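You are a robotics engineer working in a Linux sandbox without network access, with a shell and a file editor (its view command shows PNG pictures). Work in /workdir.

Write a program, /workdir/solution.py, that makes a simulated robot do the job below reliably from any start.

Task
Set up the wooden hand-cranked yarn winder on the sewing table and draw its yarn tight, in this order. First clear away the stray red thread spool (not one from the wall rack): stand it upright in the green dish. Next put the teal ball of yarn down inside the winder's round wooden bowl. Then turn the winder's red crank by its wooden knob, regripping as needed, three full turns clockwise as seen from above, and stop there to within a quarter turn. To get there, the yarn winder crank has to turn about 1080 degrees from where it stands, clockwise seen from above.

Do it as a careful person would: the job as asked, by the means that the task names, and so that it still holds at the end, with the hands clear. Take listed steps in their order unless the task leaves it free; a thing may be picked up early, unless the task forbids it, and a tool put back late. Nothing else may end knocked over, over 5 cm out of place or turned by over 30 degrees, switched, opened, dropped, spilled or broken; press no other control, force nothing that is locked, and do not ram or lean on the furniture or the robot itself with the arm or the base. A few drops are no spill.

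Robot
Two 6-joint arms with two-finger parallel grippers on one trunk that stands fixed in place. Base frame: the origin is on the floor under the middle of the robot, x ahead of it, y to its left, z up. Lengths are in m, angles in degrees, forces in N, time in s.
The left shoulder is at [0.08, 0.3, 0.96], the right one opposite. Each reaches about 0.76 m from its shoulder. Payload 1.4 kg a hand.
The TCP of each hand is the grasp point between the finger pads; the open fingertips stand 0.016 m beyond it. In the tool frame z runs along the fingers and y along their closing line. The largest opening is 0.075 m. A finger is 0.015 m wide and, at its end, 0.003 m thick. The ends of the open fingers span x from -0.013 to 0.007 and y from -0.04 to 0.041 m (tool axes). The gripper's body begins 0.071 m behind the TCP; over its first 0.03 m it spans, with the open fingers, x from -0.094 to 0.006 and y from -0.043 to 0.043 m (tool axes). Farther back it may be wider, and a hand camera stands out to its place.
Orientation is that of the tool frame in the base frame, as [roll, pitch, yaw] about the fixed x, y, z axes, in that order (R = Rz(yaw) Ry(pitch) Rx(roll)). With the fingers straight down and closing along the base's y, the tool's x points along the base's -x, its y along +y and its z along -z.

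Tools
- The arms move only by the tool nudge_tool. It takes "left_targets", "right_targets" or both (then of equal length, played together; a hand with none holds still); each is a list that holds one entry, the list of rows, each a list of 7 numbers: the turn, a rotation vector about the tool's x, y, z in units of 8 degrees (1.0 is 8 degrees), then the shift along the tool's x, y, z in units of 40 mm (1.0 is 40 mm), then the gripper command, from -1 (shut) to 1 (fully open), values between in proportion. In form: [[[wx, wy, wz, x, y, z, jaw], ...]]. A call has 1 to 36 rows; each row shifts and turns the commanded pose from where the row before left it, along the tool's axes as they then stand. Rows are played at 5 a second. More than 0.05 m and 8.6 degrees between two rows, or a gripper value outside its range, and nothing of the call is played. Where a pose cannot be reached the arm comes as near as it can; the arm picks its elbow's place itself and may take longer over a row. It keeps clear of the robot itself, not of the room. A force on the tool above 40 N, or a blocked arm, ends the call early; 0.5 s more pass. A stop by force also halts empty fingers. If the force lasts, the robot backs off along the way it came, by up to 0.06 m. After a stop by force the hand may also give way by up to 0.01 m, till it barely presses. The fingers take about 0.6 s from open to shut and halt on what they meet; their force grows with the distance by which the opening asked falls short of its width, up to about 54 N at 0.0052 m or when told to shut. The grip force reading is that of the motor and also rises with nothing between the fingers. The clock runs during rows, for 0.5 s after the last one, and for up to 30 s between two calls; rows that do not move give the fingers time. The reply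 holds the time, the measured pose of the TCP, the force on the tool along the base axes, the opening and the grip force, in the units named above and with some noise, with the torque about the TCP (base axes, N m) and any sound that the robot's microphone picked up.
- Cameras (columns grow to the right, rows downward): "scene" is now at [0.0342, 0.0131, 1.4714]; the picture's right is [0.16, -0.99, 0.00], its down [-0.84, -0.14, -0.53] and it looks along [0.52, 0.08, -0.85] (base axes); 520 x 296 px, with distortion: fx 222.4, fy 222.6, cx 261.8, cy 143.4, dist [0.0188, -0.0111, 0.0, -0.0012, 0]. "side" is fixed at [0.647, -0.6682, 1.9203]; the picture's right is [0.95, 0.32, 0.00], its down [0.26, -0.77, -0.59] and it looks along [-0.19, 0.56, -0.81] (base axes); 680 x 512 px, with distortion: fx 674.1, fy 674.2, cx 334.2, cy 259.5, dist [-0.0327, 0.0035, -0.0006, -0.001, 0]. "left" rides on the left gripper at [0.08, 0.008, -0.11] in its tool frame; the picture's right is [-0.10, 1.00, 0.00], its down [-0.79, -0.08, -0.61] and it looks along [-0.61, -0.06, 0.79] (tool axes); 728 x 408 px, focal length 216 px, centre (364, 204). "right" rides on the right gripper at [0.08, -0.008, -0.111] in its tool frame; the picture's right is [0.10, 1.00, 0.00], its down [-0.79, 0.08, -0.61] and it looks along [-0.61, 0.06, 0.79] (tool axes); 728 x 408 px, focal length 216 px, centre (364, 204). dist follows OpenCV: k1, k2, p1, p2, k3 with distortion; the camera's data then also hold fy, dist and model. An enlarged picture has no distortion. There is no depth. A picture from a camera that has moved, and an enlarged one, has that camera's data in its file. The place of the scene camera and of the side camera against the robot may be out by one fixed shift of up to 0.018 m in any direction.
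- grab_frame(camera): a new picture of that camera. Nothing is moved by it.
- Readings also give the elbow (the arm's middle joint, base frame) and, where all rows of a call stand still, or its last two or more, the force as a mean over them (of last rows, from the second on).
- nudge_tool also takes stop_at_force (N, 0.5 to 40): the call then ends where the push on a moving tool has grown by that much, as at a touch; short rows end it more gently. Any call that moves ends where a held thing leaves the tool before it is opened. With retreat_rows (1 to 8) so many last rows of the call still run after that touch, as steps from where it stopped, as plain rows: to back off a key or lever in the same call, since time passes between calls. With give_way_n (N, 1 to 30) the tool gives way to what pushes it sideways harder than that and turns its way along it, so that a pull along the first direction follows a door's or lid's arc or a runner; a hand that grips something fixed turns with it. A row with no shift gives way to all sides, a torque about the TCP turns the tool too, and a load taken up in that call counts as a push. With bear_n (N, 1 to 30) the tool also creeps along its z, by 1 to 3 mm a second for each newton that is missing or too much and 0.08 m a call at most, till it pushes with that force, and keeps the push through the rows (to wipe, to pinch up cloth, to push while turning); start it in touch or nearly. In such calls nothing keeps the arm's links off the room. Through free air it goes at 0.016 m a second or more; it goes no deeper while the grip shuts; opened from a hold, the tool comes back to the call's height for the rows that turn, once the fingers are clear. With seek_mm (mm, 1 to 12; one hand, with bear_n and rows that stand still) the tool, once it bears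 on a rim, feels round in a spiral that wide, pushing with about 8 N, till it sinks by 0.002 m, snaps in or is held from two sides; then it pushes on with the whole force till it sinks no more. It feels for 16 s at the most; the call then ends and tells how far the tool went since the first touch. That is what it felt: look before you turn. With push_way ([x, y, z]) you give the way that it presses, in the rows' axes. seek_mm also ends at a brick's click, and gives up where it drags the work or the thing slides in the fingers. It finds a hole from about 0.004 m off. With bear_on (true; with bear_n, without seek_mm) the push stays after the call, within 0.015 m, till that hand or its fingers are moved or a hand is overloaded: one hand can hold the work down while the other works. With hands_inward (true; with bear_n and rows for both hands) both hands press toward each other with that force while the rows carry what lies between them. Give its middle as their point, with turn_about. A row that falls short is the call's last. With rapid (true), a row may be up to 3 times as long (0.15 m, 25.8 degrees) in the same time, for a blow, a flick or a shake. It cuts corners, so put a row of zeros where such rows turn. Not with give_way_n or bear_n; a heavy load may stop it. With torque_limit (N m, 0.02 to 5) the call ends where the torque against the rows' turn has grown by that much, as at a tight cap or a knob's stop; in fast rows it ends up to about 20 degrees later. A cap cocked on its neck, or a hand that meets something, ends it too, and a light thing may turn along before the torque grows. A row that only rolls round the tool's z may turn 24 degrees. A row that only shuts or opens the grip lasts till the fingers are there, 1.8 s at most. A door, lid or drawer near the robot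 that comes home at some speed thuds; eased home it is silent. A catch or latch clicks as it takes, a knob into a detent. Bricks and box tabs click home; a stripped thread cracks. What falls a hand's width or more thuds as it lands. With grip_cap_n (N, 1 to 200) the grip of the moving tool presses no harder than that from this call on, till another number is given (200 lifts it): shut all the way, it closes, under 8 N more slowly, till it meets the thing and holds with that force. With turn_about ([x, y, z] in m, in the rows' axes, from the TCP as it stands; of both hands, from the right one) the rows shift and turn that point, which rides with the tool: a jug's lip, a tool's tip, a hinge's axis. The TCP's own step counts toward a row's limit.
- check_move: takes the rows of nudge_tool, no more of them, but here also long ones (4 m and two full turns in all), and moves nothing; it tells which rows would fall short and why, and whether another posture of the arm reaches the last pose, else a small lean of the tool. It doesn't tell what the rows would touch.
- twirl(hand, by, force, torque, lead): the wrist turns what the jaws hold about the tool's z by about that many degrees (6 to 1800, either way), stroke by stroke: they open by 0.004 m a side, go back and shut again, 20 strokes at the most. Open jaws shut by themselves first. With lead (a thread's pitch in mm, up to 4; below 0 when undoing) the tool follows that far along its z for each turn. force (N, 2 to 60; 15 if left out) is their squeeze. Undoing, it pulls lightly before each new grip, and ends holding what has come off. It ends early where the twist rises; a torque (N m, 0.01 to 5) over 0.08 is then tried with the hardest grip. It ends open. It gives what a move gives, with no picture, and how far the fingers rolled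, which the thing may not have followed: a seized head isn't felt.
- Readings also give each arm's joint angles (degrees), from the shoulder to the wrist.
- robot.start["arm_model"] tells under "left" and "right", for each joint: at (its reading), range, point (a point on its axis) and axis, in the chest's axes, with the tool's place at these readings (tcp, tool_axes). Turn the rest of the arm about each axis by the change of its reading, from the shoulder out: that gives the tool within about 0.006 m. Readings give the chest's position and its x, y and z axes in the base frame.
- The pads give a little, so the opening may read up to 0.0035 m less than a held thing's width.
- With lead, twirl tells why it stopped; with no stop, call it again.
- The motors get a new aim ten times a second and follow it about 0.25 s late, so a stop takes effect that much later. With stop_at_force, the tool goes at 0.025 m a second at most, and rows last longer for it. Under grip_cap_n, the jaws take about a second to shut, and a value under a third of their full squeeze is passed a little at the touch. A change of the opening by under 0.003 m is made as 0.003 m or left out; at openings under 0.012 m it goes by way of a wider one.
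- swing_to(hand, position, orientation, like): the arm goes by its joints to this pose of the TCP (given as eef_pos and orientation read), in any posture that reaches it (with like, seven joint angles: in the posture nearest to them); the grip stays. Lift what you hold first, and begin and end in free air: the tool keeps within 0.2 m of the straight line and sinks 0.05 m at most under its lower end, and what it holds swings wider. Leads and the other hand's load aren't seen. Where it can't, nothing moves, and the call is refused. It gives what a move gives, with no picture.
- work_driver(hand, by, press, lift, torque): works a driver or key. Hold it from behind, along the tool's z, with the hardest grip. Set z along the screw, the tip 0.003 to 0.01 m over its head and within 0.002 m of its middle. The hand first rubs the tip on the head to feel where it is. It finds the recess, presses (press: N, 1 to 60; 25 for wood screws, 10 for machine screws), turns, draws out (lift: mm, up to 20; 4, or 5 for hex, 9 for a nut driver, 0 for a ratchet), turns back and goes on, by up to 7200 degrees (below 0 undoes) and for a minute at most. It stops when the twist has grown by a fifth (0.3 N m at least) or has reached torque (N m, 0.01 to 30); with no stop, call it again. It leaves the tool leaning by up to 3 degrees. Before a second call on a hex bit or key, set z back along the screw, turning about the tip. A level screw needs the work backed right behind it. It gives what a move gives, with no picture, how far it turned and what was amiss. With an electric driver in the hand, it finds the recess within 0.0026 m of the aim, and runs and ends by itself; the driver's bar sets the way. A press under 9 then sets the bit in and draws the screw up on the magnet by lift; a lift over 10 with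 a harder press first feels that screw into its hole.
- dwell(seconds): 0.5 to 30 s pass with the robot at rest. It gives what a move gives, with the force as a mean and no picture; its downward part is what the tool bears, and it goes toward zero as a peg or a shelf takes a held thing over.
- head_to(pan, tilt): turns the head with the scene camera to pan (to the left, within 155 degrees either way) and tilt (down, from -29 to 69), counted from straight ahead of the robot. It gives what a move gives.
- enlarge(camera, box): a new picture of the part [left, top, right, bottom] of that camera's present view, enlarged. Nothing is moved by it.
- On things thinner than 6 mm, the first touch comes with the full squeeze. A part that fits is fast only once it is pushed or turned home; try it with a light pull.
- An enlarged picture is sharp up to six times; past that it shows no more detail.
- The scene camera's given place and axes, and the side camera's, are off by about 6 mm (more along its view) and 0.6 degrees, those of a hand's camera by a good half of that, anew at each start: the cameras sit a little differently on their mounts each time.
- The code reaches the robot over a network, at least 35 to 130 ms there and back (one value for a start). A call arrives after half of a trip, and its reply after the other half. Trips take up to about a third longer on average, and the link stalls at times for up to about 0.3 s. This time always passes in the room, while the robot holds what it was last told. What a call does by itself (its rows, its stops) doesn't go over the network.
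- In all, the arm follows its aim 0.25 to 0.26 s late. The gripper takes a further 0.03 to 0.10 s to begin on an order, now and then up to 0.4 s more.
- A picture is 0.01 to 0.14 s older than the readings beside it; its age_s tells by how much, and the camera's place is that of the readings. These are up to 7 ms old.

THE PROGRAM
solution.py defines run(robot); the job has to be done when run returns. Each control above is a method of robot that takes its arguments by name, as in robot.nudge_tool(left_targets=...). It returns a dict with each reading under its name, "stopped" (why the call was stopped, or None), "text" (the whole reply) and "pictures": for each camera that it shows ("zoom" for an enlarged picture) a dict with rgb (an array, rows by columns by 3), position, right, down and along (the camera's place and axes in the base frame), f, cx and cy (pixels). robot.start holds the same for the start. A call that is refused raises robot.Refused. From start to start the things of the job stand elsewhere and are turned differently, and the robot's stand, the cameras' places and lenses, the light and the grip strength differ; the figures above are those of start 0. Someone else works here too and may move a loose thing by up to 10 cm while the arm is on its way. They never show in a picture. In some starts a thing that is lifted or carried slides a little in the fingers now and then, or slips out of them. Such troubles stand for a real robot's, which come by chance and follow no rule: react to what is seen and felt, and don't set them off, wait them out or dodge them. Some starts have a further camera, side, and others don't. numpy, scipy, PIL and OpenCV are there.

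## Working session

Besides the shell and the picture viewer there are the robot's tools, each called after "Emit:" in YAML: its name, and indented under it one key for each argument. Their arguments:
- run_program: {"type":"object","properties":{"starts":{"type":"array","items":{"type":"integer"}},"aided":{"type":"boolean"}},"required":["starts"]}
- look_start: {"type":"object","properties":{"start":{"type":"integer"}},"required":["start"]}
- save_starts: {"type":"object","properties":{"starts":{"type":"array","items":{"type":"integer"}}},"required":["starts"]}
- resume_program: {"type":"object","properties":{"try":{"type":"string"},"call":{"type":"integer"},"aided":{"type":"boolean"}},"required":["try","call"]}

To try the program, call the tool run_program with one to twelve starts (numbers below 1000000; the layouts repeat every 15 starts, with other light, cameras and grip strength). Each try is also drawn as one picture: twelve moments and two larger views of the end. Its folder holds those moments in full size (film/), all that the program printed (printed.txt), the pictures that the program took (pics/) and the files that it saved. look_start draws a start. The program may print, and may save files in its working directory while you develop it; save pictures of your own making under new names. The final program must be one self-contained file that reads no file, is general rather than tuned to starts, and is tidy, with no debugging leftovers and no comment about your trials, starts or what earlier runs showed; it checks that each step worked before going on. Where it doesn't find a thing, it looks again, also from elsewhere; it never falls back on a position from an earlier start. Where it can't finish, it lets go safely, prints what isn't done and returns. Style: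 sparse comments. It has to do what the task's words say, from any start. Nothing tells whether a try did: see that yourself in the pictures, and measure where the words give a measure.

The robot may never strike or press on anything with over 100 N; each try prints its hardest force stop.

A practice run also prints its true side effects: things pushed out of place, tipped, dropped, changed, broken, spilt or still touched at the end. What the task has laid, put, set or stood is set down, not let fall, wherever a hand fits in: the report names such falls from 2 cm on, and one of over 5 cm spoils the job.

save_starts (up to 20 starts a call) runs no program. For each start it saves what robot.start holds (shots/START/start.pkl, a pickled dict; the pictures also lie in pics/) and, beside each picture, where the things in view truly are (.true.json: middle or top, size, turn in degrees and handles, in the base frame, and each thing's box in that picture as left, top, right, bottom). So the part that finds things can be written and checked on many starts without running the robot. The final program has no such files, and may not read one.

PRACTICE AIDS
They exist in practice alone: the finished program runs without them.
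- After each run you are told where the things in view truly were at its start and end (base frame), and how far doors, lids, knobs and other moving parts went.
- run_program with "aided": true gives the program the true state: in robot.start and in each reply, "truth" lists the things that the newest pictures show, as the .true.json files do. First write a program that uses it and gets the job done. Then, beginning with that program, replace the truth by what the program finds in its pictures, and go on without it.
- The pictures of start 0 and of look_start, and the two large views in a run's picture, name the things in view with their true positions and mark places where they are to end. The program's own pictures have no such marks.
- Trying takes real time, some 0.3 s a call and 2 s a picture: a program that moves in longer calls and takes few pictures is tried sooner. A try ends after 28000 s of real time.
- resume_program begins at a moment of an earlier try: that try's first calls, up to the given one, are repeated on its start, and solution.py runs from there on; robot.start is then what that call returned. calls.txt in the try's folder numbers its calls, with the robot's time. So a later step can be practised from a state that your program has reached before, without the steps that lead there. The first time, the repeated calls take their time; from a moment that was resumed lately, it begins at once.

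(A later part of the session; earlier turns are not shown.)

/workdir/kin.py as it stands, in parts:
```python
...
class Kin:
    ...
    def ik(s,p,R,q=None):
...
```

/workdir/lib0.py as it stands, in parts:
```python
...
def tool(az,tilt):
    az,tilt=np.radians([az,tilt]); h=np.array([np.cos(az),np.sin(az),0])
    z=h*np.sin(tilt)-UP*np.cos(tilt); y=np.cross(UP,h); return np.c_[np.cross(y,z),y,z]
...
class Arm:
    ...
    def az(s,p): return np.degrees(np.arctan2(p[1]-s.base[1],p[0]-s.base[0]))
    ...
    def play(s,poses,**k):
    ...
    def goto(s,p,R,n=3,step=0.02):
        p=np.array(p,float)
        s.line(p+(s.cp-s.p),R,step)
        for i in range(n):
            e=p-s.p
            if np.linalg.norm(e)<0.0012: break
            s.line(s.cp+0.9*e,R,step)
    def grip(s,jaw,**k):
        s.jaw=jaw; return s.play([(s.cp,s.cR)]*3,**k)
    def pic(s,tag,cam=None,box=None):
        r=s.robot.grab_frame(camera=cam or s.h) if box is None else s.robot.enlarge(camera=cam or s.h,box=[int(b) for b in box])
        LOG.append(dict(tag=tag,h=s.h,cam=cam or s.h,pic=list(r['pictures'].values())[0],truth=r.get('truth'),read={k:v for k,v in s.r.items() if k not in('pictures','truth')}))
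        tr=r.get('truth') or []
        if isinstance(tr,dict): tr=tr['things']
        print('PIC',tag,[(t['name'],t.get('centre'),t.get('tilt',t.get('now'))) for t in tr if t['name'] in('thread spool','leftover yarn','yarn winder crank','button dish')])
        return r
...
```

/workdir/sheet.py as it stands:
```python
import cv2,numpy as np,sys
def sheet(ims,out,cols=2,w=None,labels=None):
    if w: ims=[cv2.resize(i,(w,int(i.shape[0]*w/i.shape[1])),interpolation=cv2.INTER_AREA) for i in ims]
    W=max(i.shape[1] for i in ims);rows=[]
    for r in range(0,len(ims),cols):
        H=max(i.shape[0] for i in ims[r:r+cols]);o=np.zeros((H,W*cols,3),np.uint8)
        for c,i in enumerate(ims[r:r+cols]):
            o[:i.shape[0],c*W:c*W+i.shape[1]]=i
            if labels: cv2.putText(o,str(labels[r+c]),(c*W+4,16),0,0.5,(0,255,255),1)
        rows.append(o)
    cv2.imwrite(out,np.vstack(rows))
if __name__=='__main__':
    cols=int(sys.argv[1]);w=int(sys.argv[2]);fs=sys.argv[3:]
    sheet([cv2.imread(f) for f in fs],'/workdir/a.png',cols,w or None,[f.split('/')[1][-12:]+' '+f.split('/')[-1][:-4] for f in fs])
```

```bash
cd /workdir; cat > logsheet.py <<'E'
import pickle,sys
from sheet import sheet
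L=pickle.load(open(sys.argv[1]+'/log.pkl','rb'))
cols=int(sys.argv[2]);w=int(sys.argv[3])
idx=[]
for a in sys.argv[4:]:
    if '-' in a: x,y=map(int,a.split('-'));idx+=range(x,min(y+1,len(L)))
    else: idx.append(int(a))
sheet([L[i]['pic']['rgb'][:,:,::-1].copy() for i in idx],'a.png',cols,w or None,[f"{i} {L[i]['tag']}" for i in idx])
print([(i,l['tag']) for i,l in enumerate(L)])
E
python3 logsheet.py runs/003_start0 3 0 0-9
```

```text
[(0, 'side_sp'), (1, 'scene_sp'), (2, 'side_dish'), (3, 'scene_dish'), (4, 'side_ball'), (5, 'scene_ball'), (6, 'side_bowl'), (7, 'scene_bowl'), (8, 'side_crank'), (9, 'scene_crank'), (10, 'sp12'), (11, 'sp6'), (12, 'sp6z'), (13, 'sp0'), (14, 'sp0z'), (15, 'side_g'), (16, 'spg'), (17, 'spl'), (18, 'side_l'), (19, 'd11'), (20, 'd5'), (21, 'd15'), (22, 'side_d'), (23, 'side_d'), (24, 'side_d'), (25, 'side_d'), (26, 'side_d'), (27, 'side_d'), (28, 'side_d'), (29, 'd0'), (30, 'open'), (31, 'back'), (32, 'side_d'), (33, 'b12'), (34, 'b6'), (35, 'b0'), (36, 'side_b'), (37, 'bg'), (38, 'bl'), (39, 'w9'), (40, 'w45'), (41, 'side_w'), (42, 'scene_w'), (43, 'w15'), (44, 'side_w'), (45, 'side_w'), (46, 'side_w'), (47, 'side_w'), (48, 'side_w'), (49, 'side_w'), (50, 'open'), (51, 'back'), (52, 'k10'), (53, 'k5'), (54, 'k5z'), (55, 'k0'), (56, 'k0z'), (57, 'side_k'), (58, 'kg'), (59, 'k_30'), (60, 'k_60'), (61, 'k_90'), (62, 'k_120'), (63, 'k_150'), (64, 'k_180'), (65, 'k_210'), (66, 'k_240'), (67, 'k_270'), (68, 'k_300'), (69, 'k_330'), (70, 'k_360'), (71, 'back')]
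```

View /workdir/a.png

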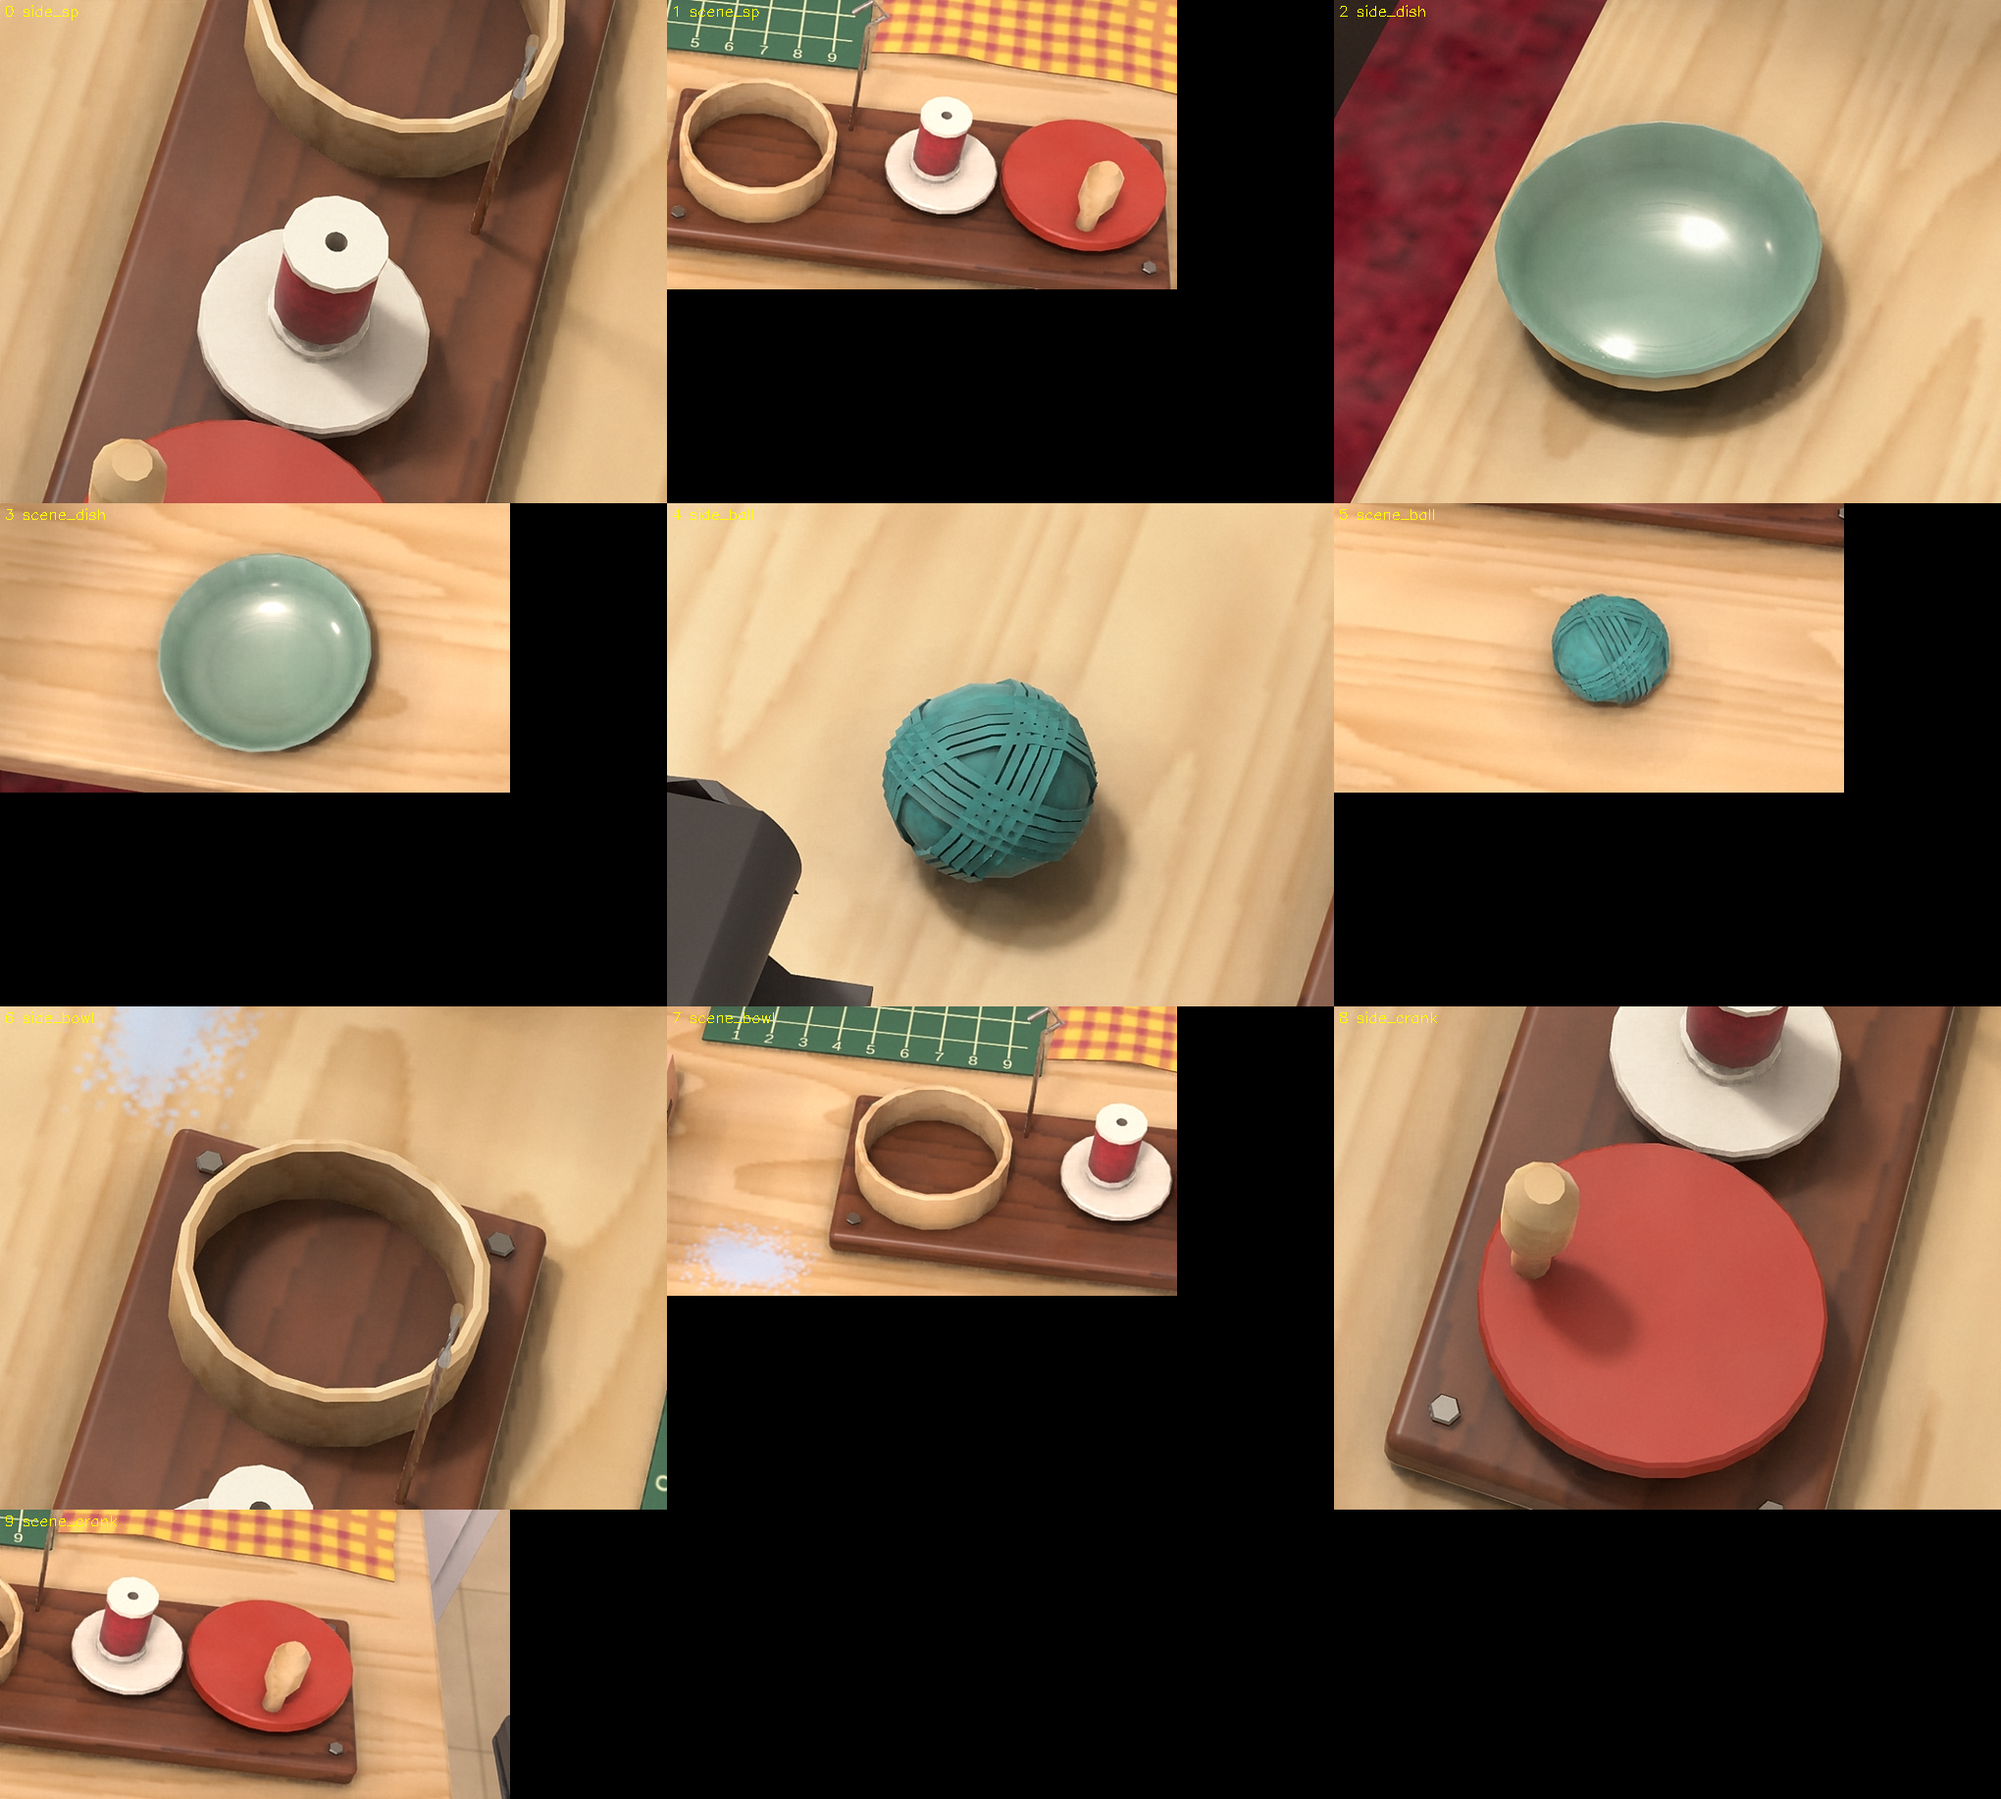

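```bash
cd /workdir; python3 logsheet.py runs/003_start0 3 660 52-66 >/dev/null; cp a.png b.png;  python3 logsheet.py runs/003_start0 3 660 10-21 29-31 >/dev/null; cp a.png c.png; python3 logsheet.py runs/003_start0 3 660 33-43 49-51 >/dev/null
```

```text
(no output)
```

View /workdir/b.png

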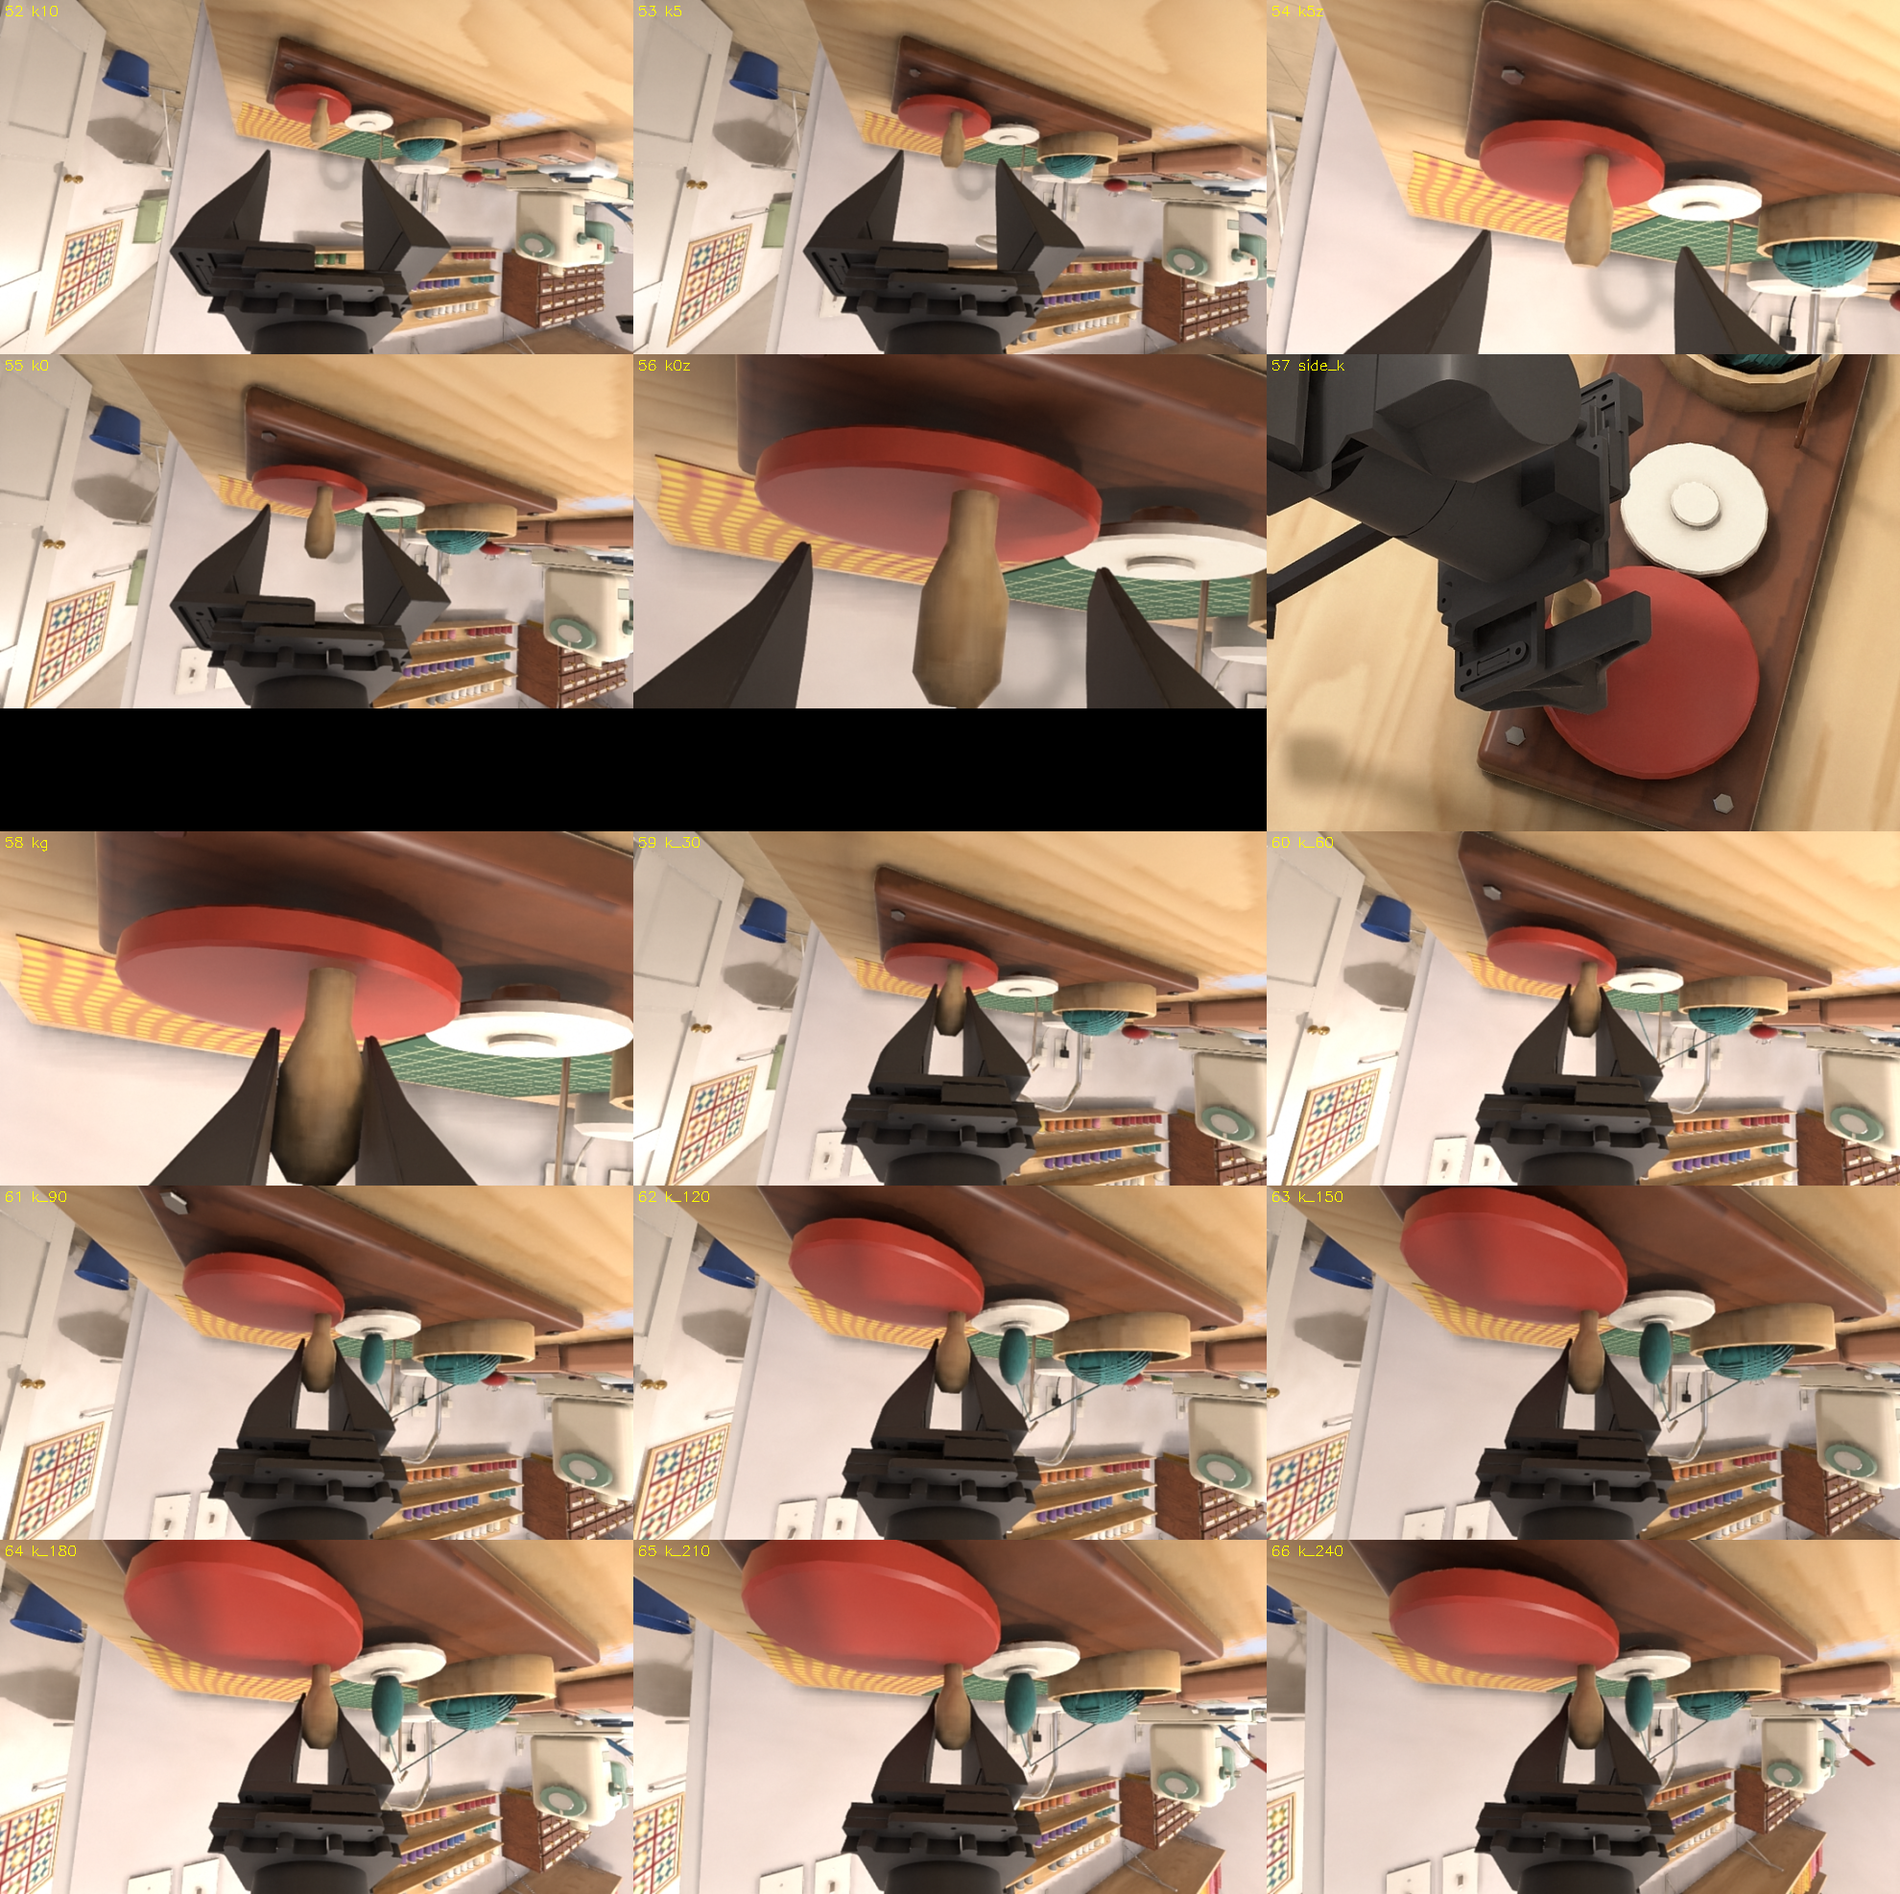

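View /workdir/c.png

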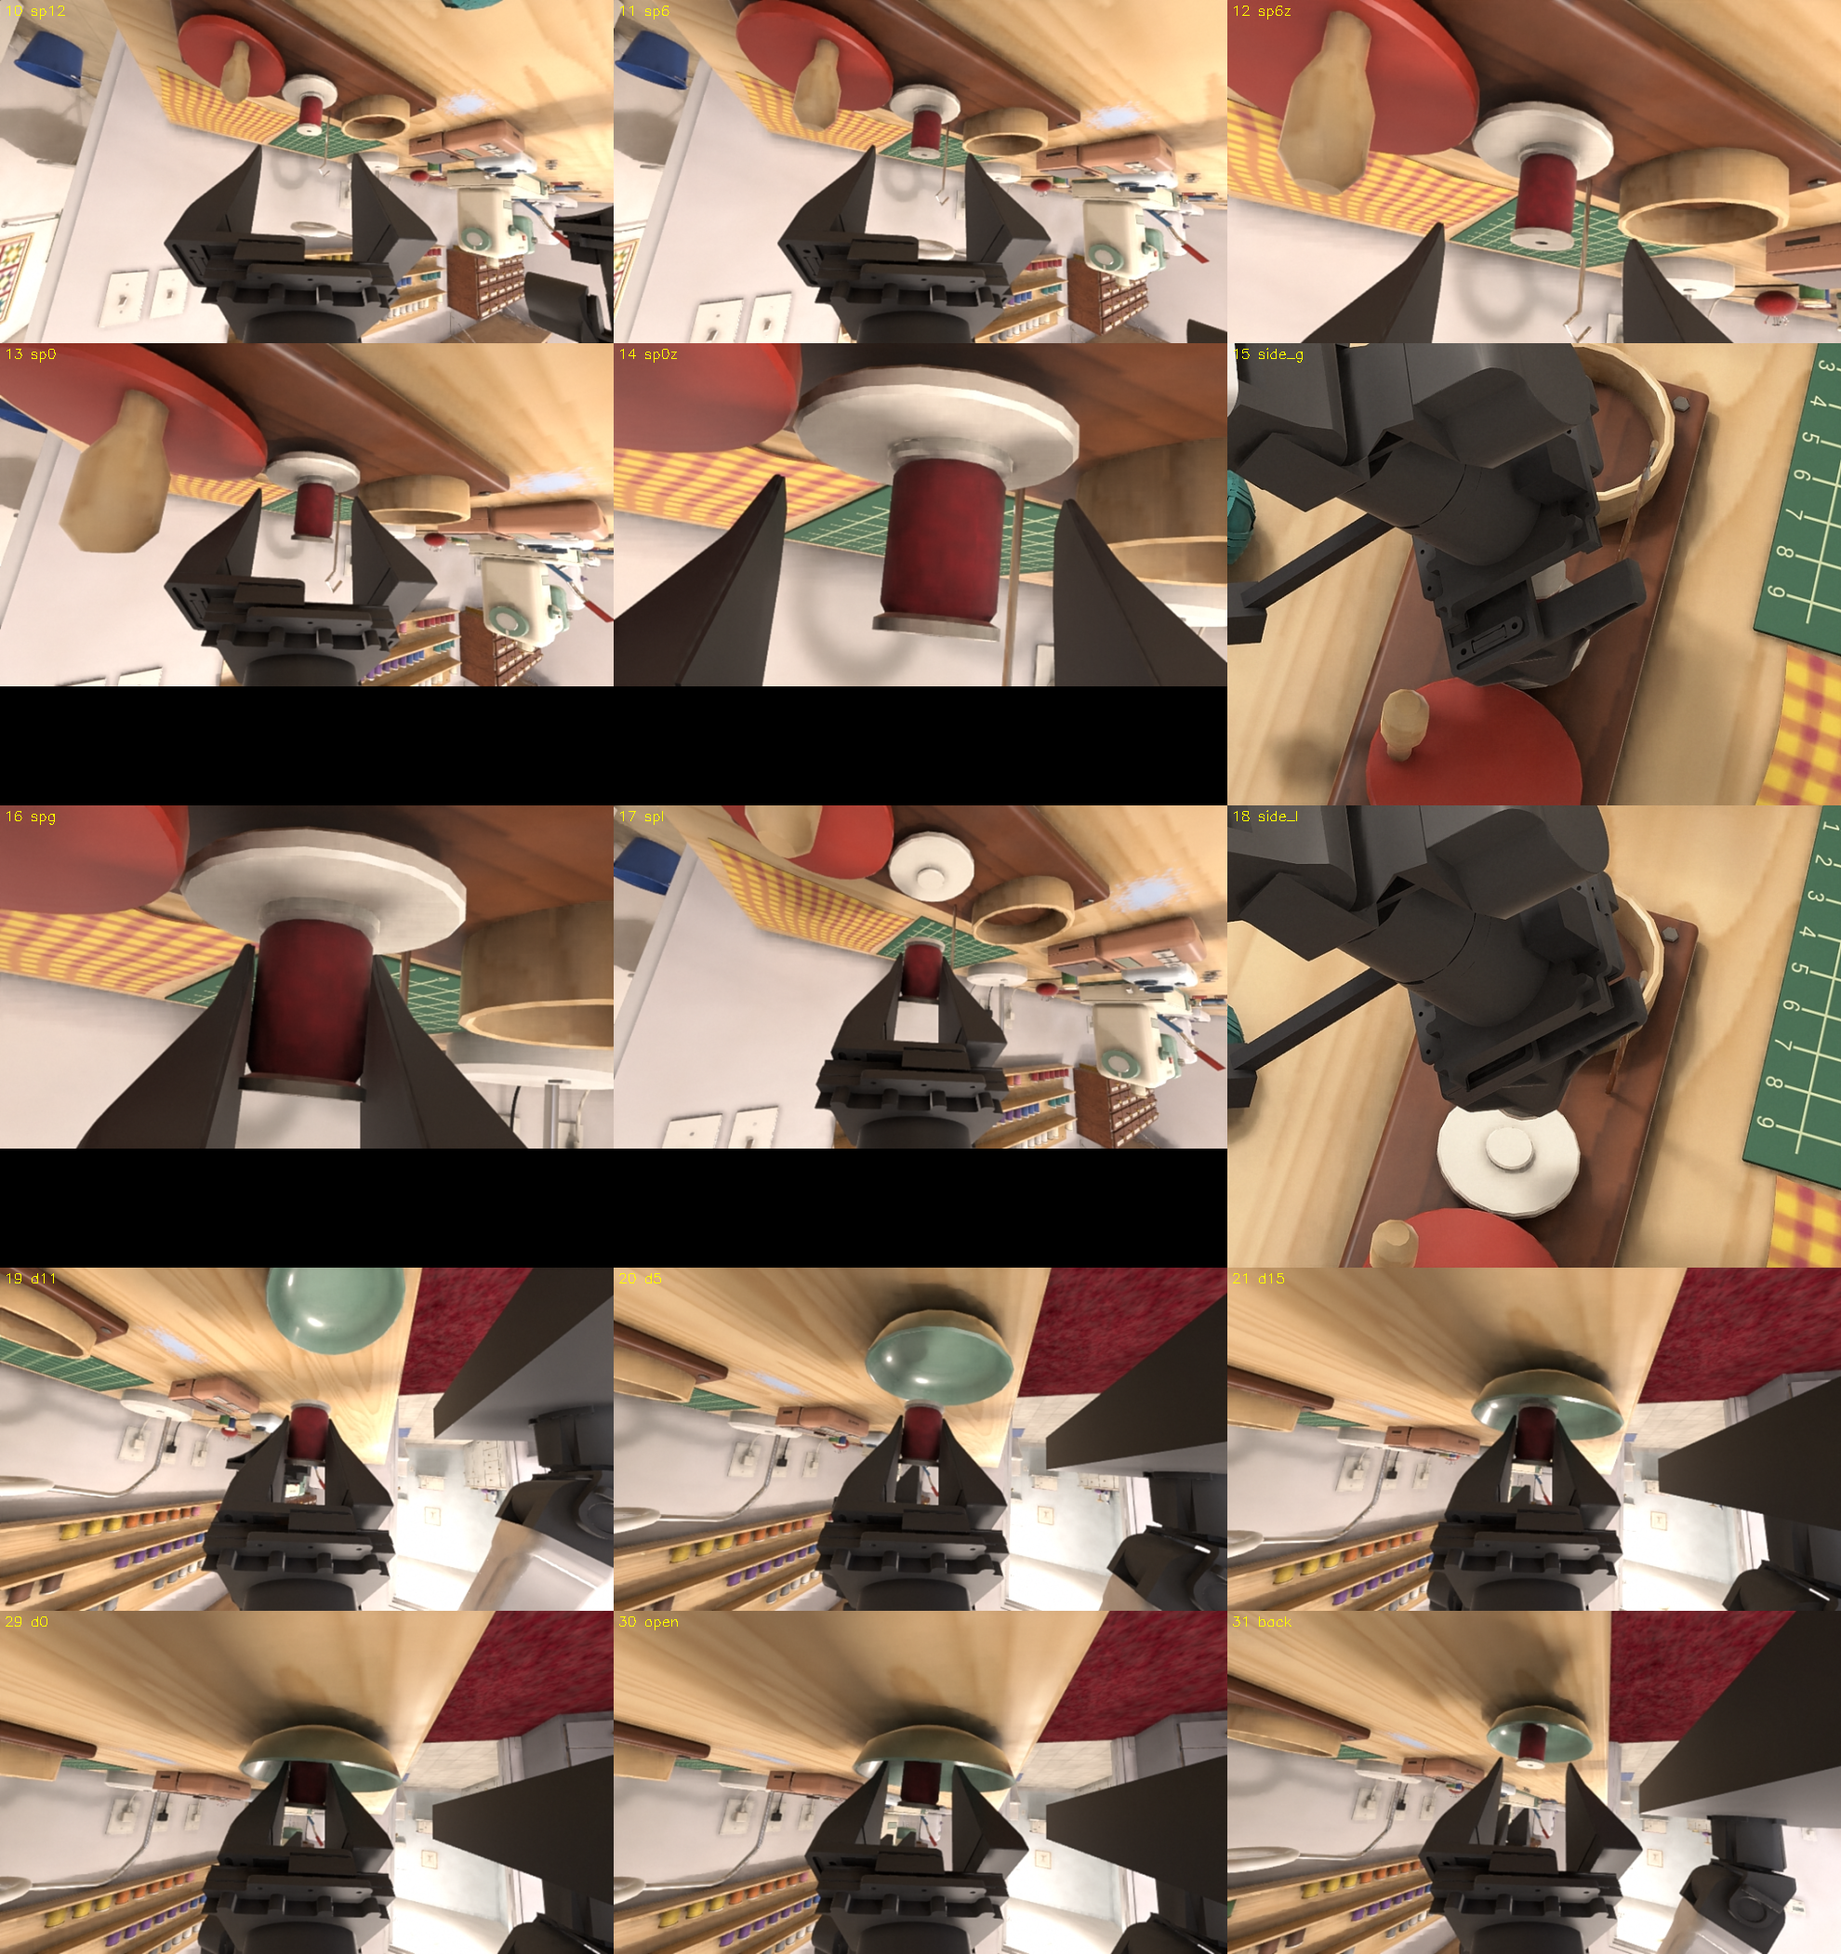

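View /workdir/a.png

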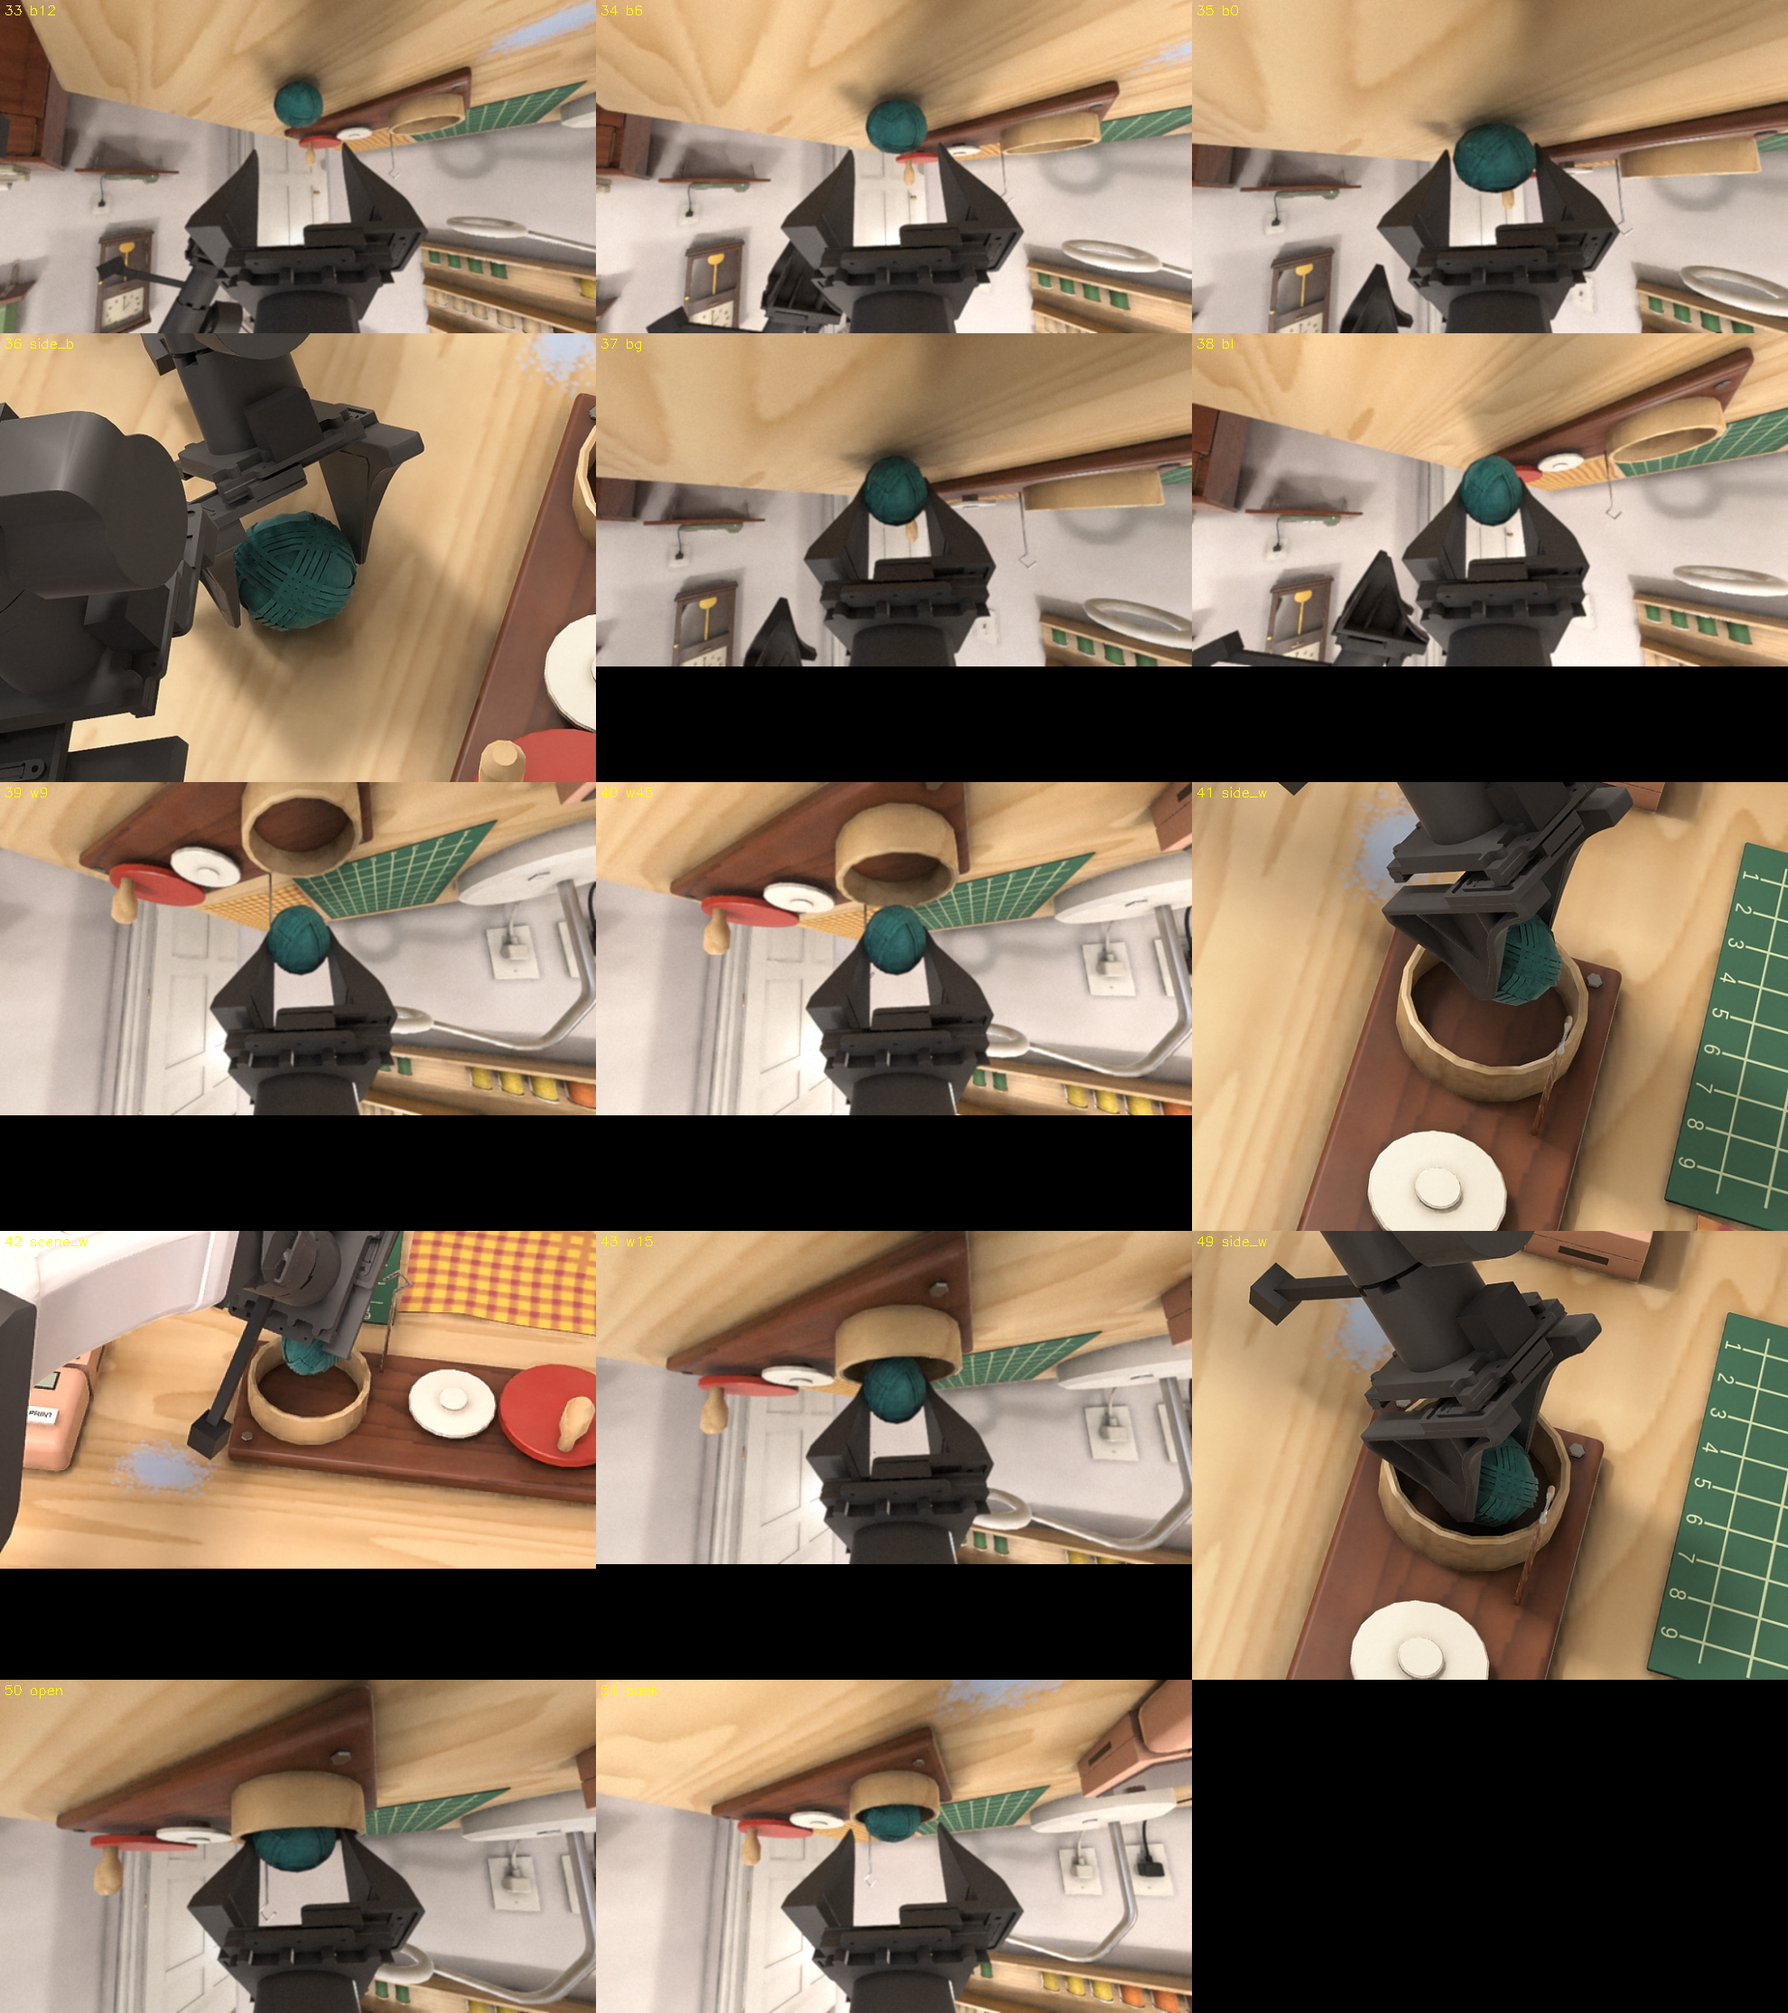

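```bash
cd /workdir; awk '$2>93 && $2<98' runs/003_start0/calls.txt; python3 - <<'E'
import pickle,numpy as np
from kin import *
s=pickle.load(open('shots/0/start.pkl','rb'))
K=Kin(s['arm_model']['right'],s['chest position'])
for piv in [(0.63,-0.155),(0.63,-0.055),(0.68,-0.055)]:
  az0=np.degrees(np.arctan2(piv[1]+.3,piv[0]-.06))
  for tilt in (50,55,60,65,70):
    out=[]
    for a in (0,90,180,270):
        p=np.array([piv[0]+.038*np.cos(np.radians(a+az0)),piv[1]+.038*np.sin(np.radians(a+az0)),.858])
        ok=[]
        for d in range(-70,71,5):
            q,e=K.ik(p,tool(az0+d,tilt))
            if e<1e-3 and np.degrees(q[2])>25: ok.append(d)
        out.append((ok[0],ok[-1]) if ok else None)
    print(piv,tilt,out)
E
cat lib0.py > solution.py; cat >> solution.py <<'E'
def crank(r):
    tr=r['truth']
    if isinstance(tr,dict): tr=tr['things']
    return [t for t in tr if t['name']=='yarn winder crank'][0]
def main(robot):
    A=Arm(robot,'right')
    c=crank(A.pic('s','side'))
    piv=np.array(c['pivot']);knob=np.array(c['handles'][0])
    az0=A.az(piv);S=35
    R=tool(az0+S,50)
    A.goto(knob-0.08*R[:,2],R,n=0)
    for k in range(8):
        R=tool(az0+S,50)
        A.jaw=0.3
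        A.goto(knob,R,step=0.01,n=1);A.pic('k0')
        A.grip(-1,grip_cap_n=[200,200,200,200,30,30,30,30][k])
        p0=A.cp.copy();cen=A.p-(knob-piv)
        ps=[]
        for a in np.linspace(0,-2*S,13)[1:]:
            Q=Rot.from_euler('z',a,degrees=True).as_matrix(); ps.append((cen+Q@(A.p-cen)+(p0-A.p),Q@R))
        A.play(ps)
        A.pic('k1')
        A.grip(0.3)
        c=crank(A.pic('k2'));knob=np.array(c['handles'][0]);print('knob',knob)
    A.goto(A.p-0.08*A.R[:,2],A.cR,n=0);A.pic('back')
E
```

```text
113 94.7 s nudge_tool
114 96.7 s nudge_tool
115 97.5 s nudge_tool
(0.63, -0.155) 50 [(-45, 45), (-55, 65), (-70, 70), (-65, 55)]
(0.63, -0.155) 55 [(-50, 50), (-60, 65), (-70, 70), (-65, 60)]
(0.63, -0.155) 60 [(-55, 55), (-60, 65), (-70, 70), (-65, 60)]
(0.63, -0.155) 65 [(-55, 55), (-60, 70), (-70, 70), (-70, 60)]
(0.63, -0.155) 70 [(-60, 60), (-65, 70), (-70, 70), (-70, 65)]
(0.63, -0.055) 50 [(-30, 30), (-45, 50), (-60, 60), (-50, 45)]
(0.63, -0.055) 55 [(-40, 40), (-50, 55), (-65, 65), (-55, 50)]
(0.63, -0.055) 60 [(-45, 45), (-50, 60), (-65, 65), (-60, 50)]
(0.63, -0.055) 65 [(-50, 50), (-55, 60), (-65, 65), (-60, 55)]
(0.63, -0.055) 70 [(-50, 50), (-55, 65), (-65, 65), (-65, 55)]
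(0.68, -0.055) 50 [None, (-20, 25), (-45, 45), (-25, 20)]
(0.68, -0.055) 55 [None, (-30, 35), (-50, 50), (-35, 30)]
(0.68, -0.055) 60 [(-20, 20), (-35, 45), (-55, 55), (-45, 35)]
(0.68, -0.055) 65 [(-30, 30), (-40, 50), (-55, 55), (-50, 40)]
(0.68, -0.055) 70 [(-35, 35), (-45, 50), (-60, 60), (-50, 45)]
```

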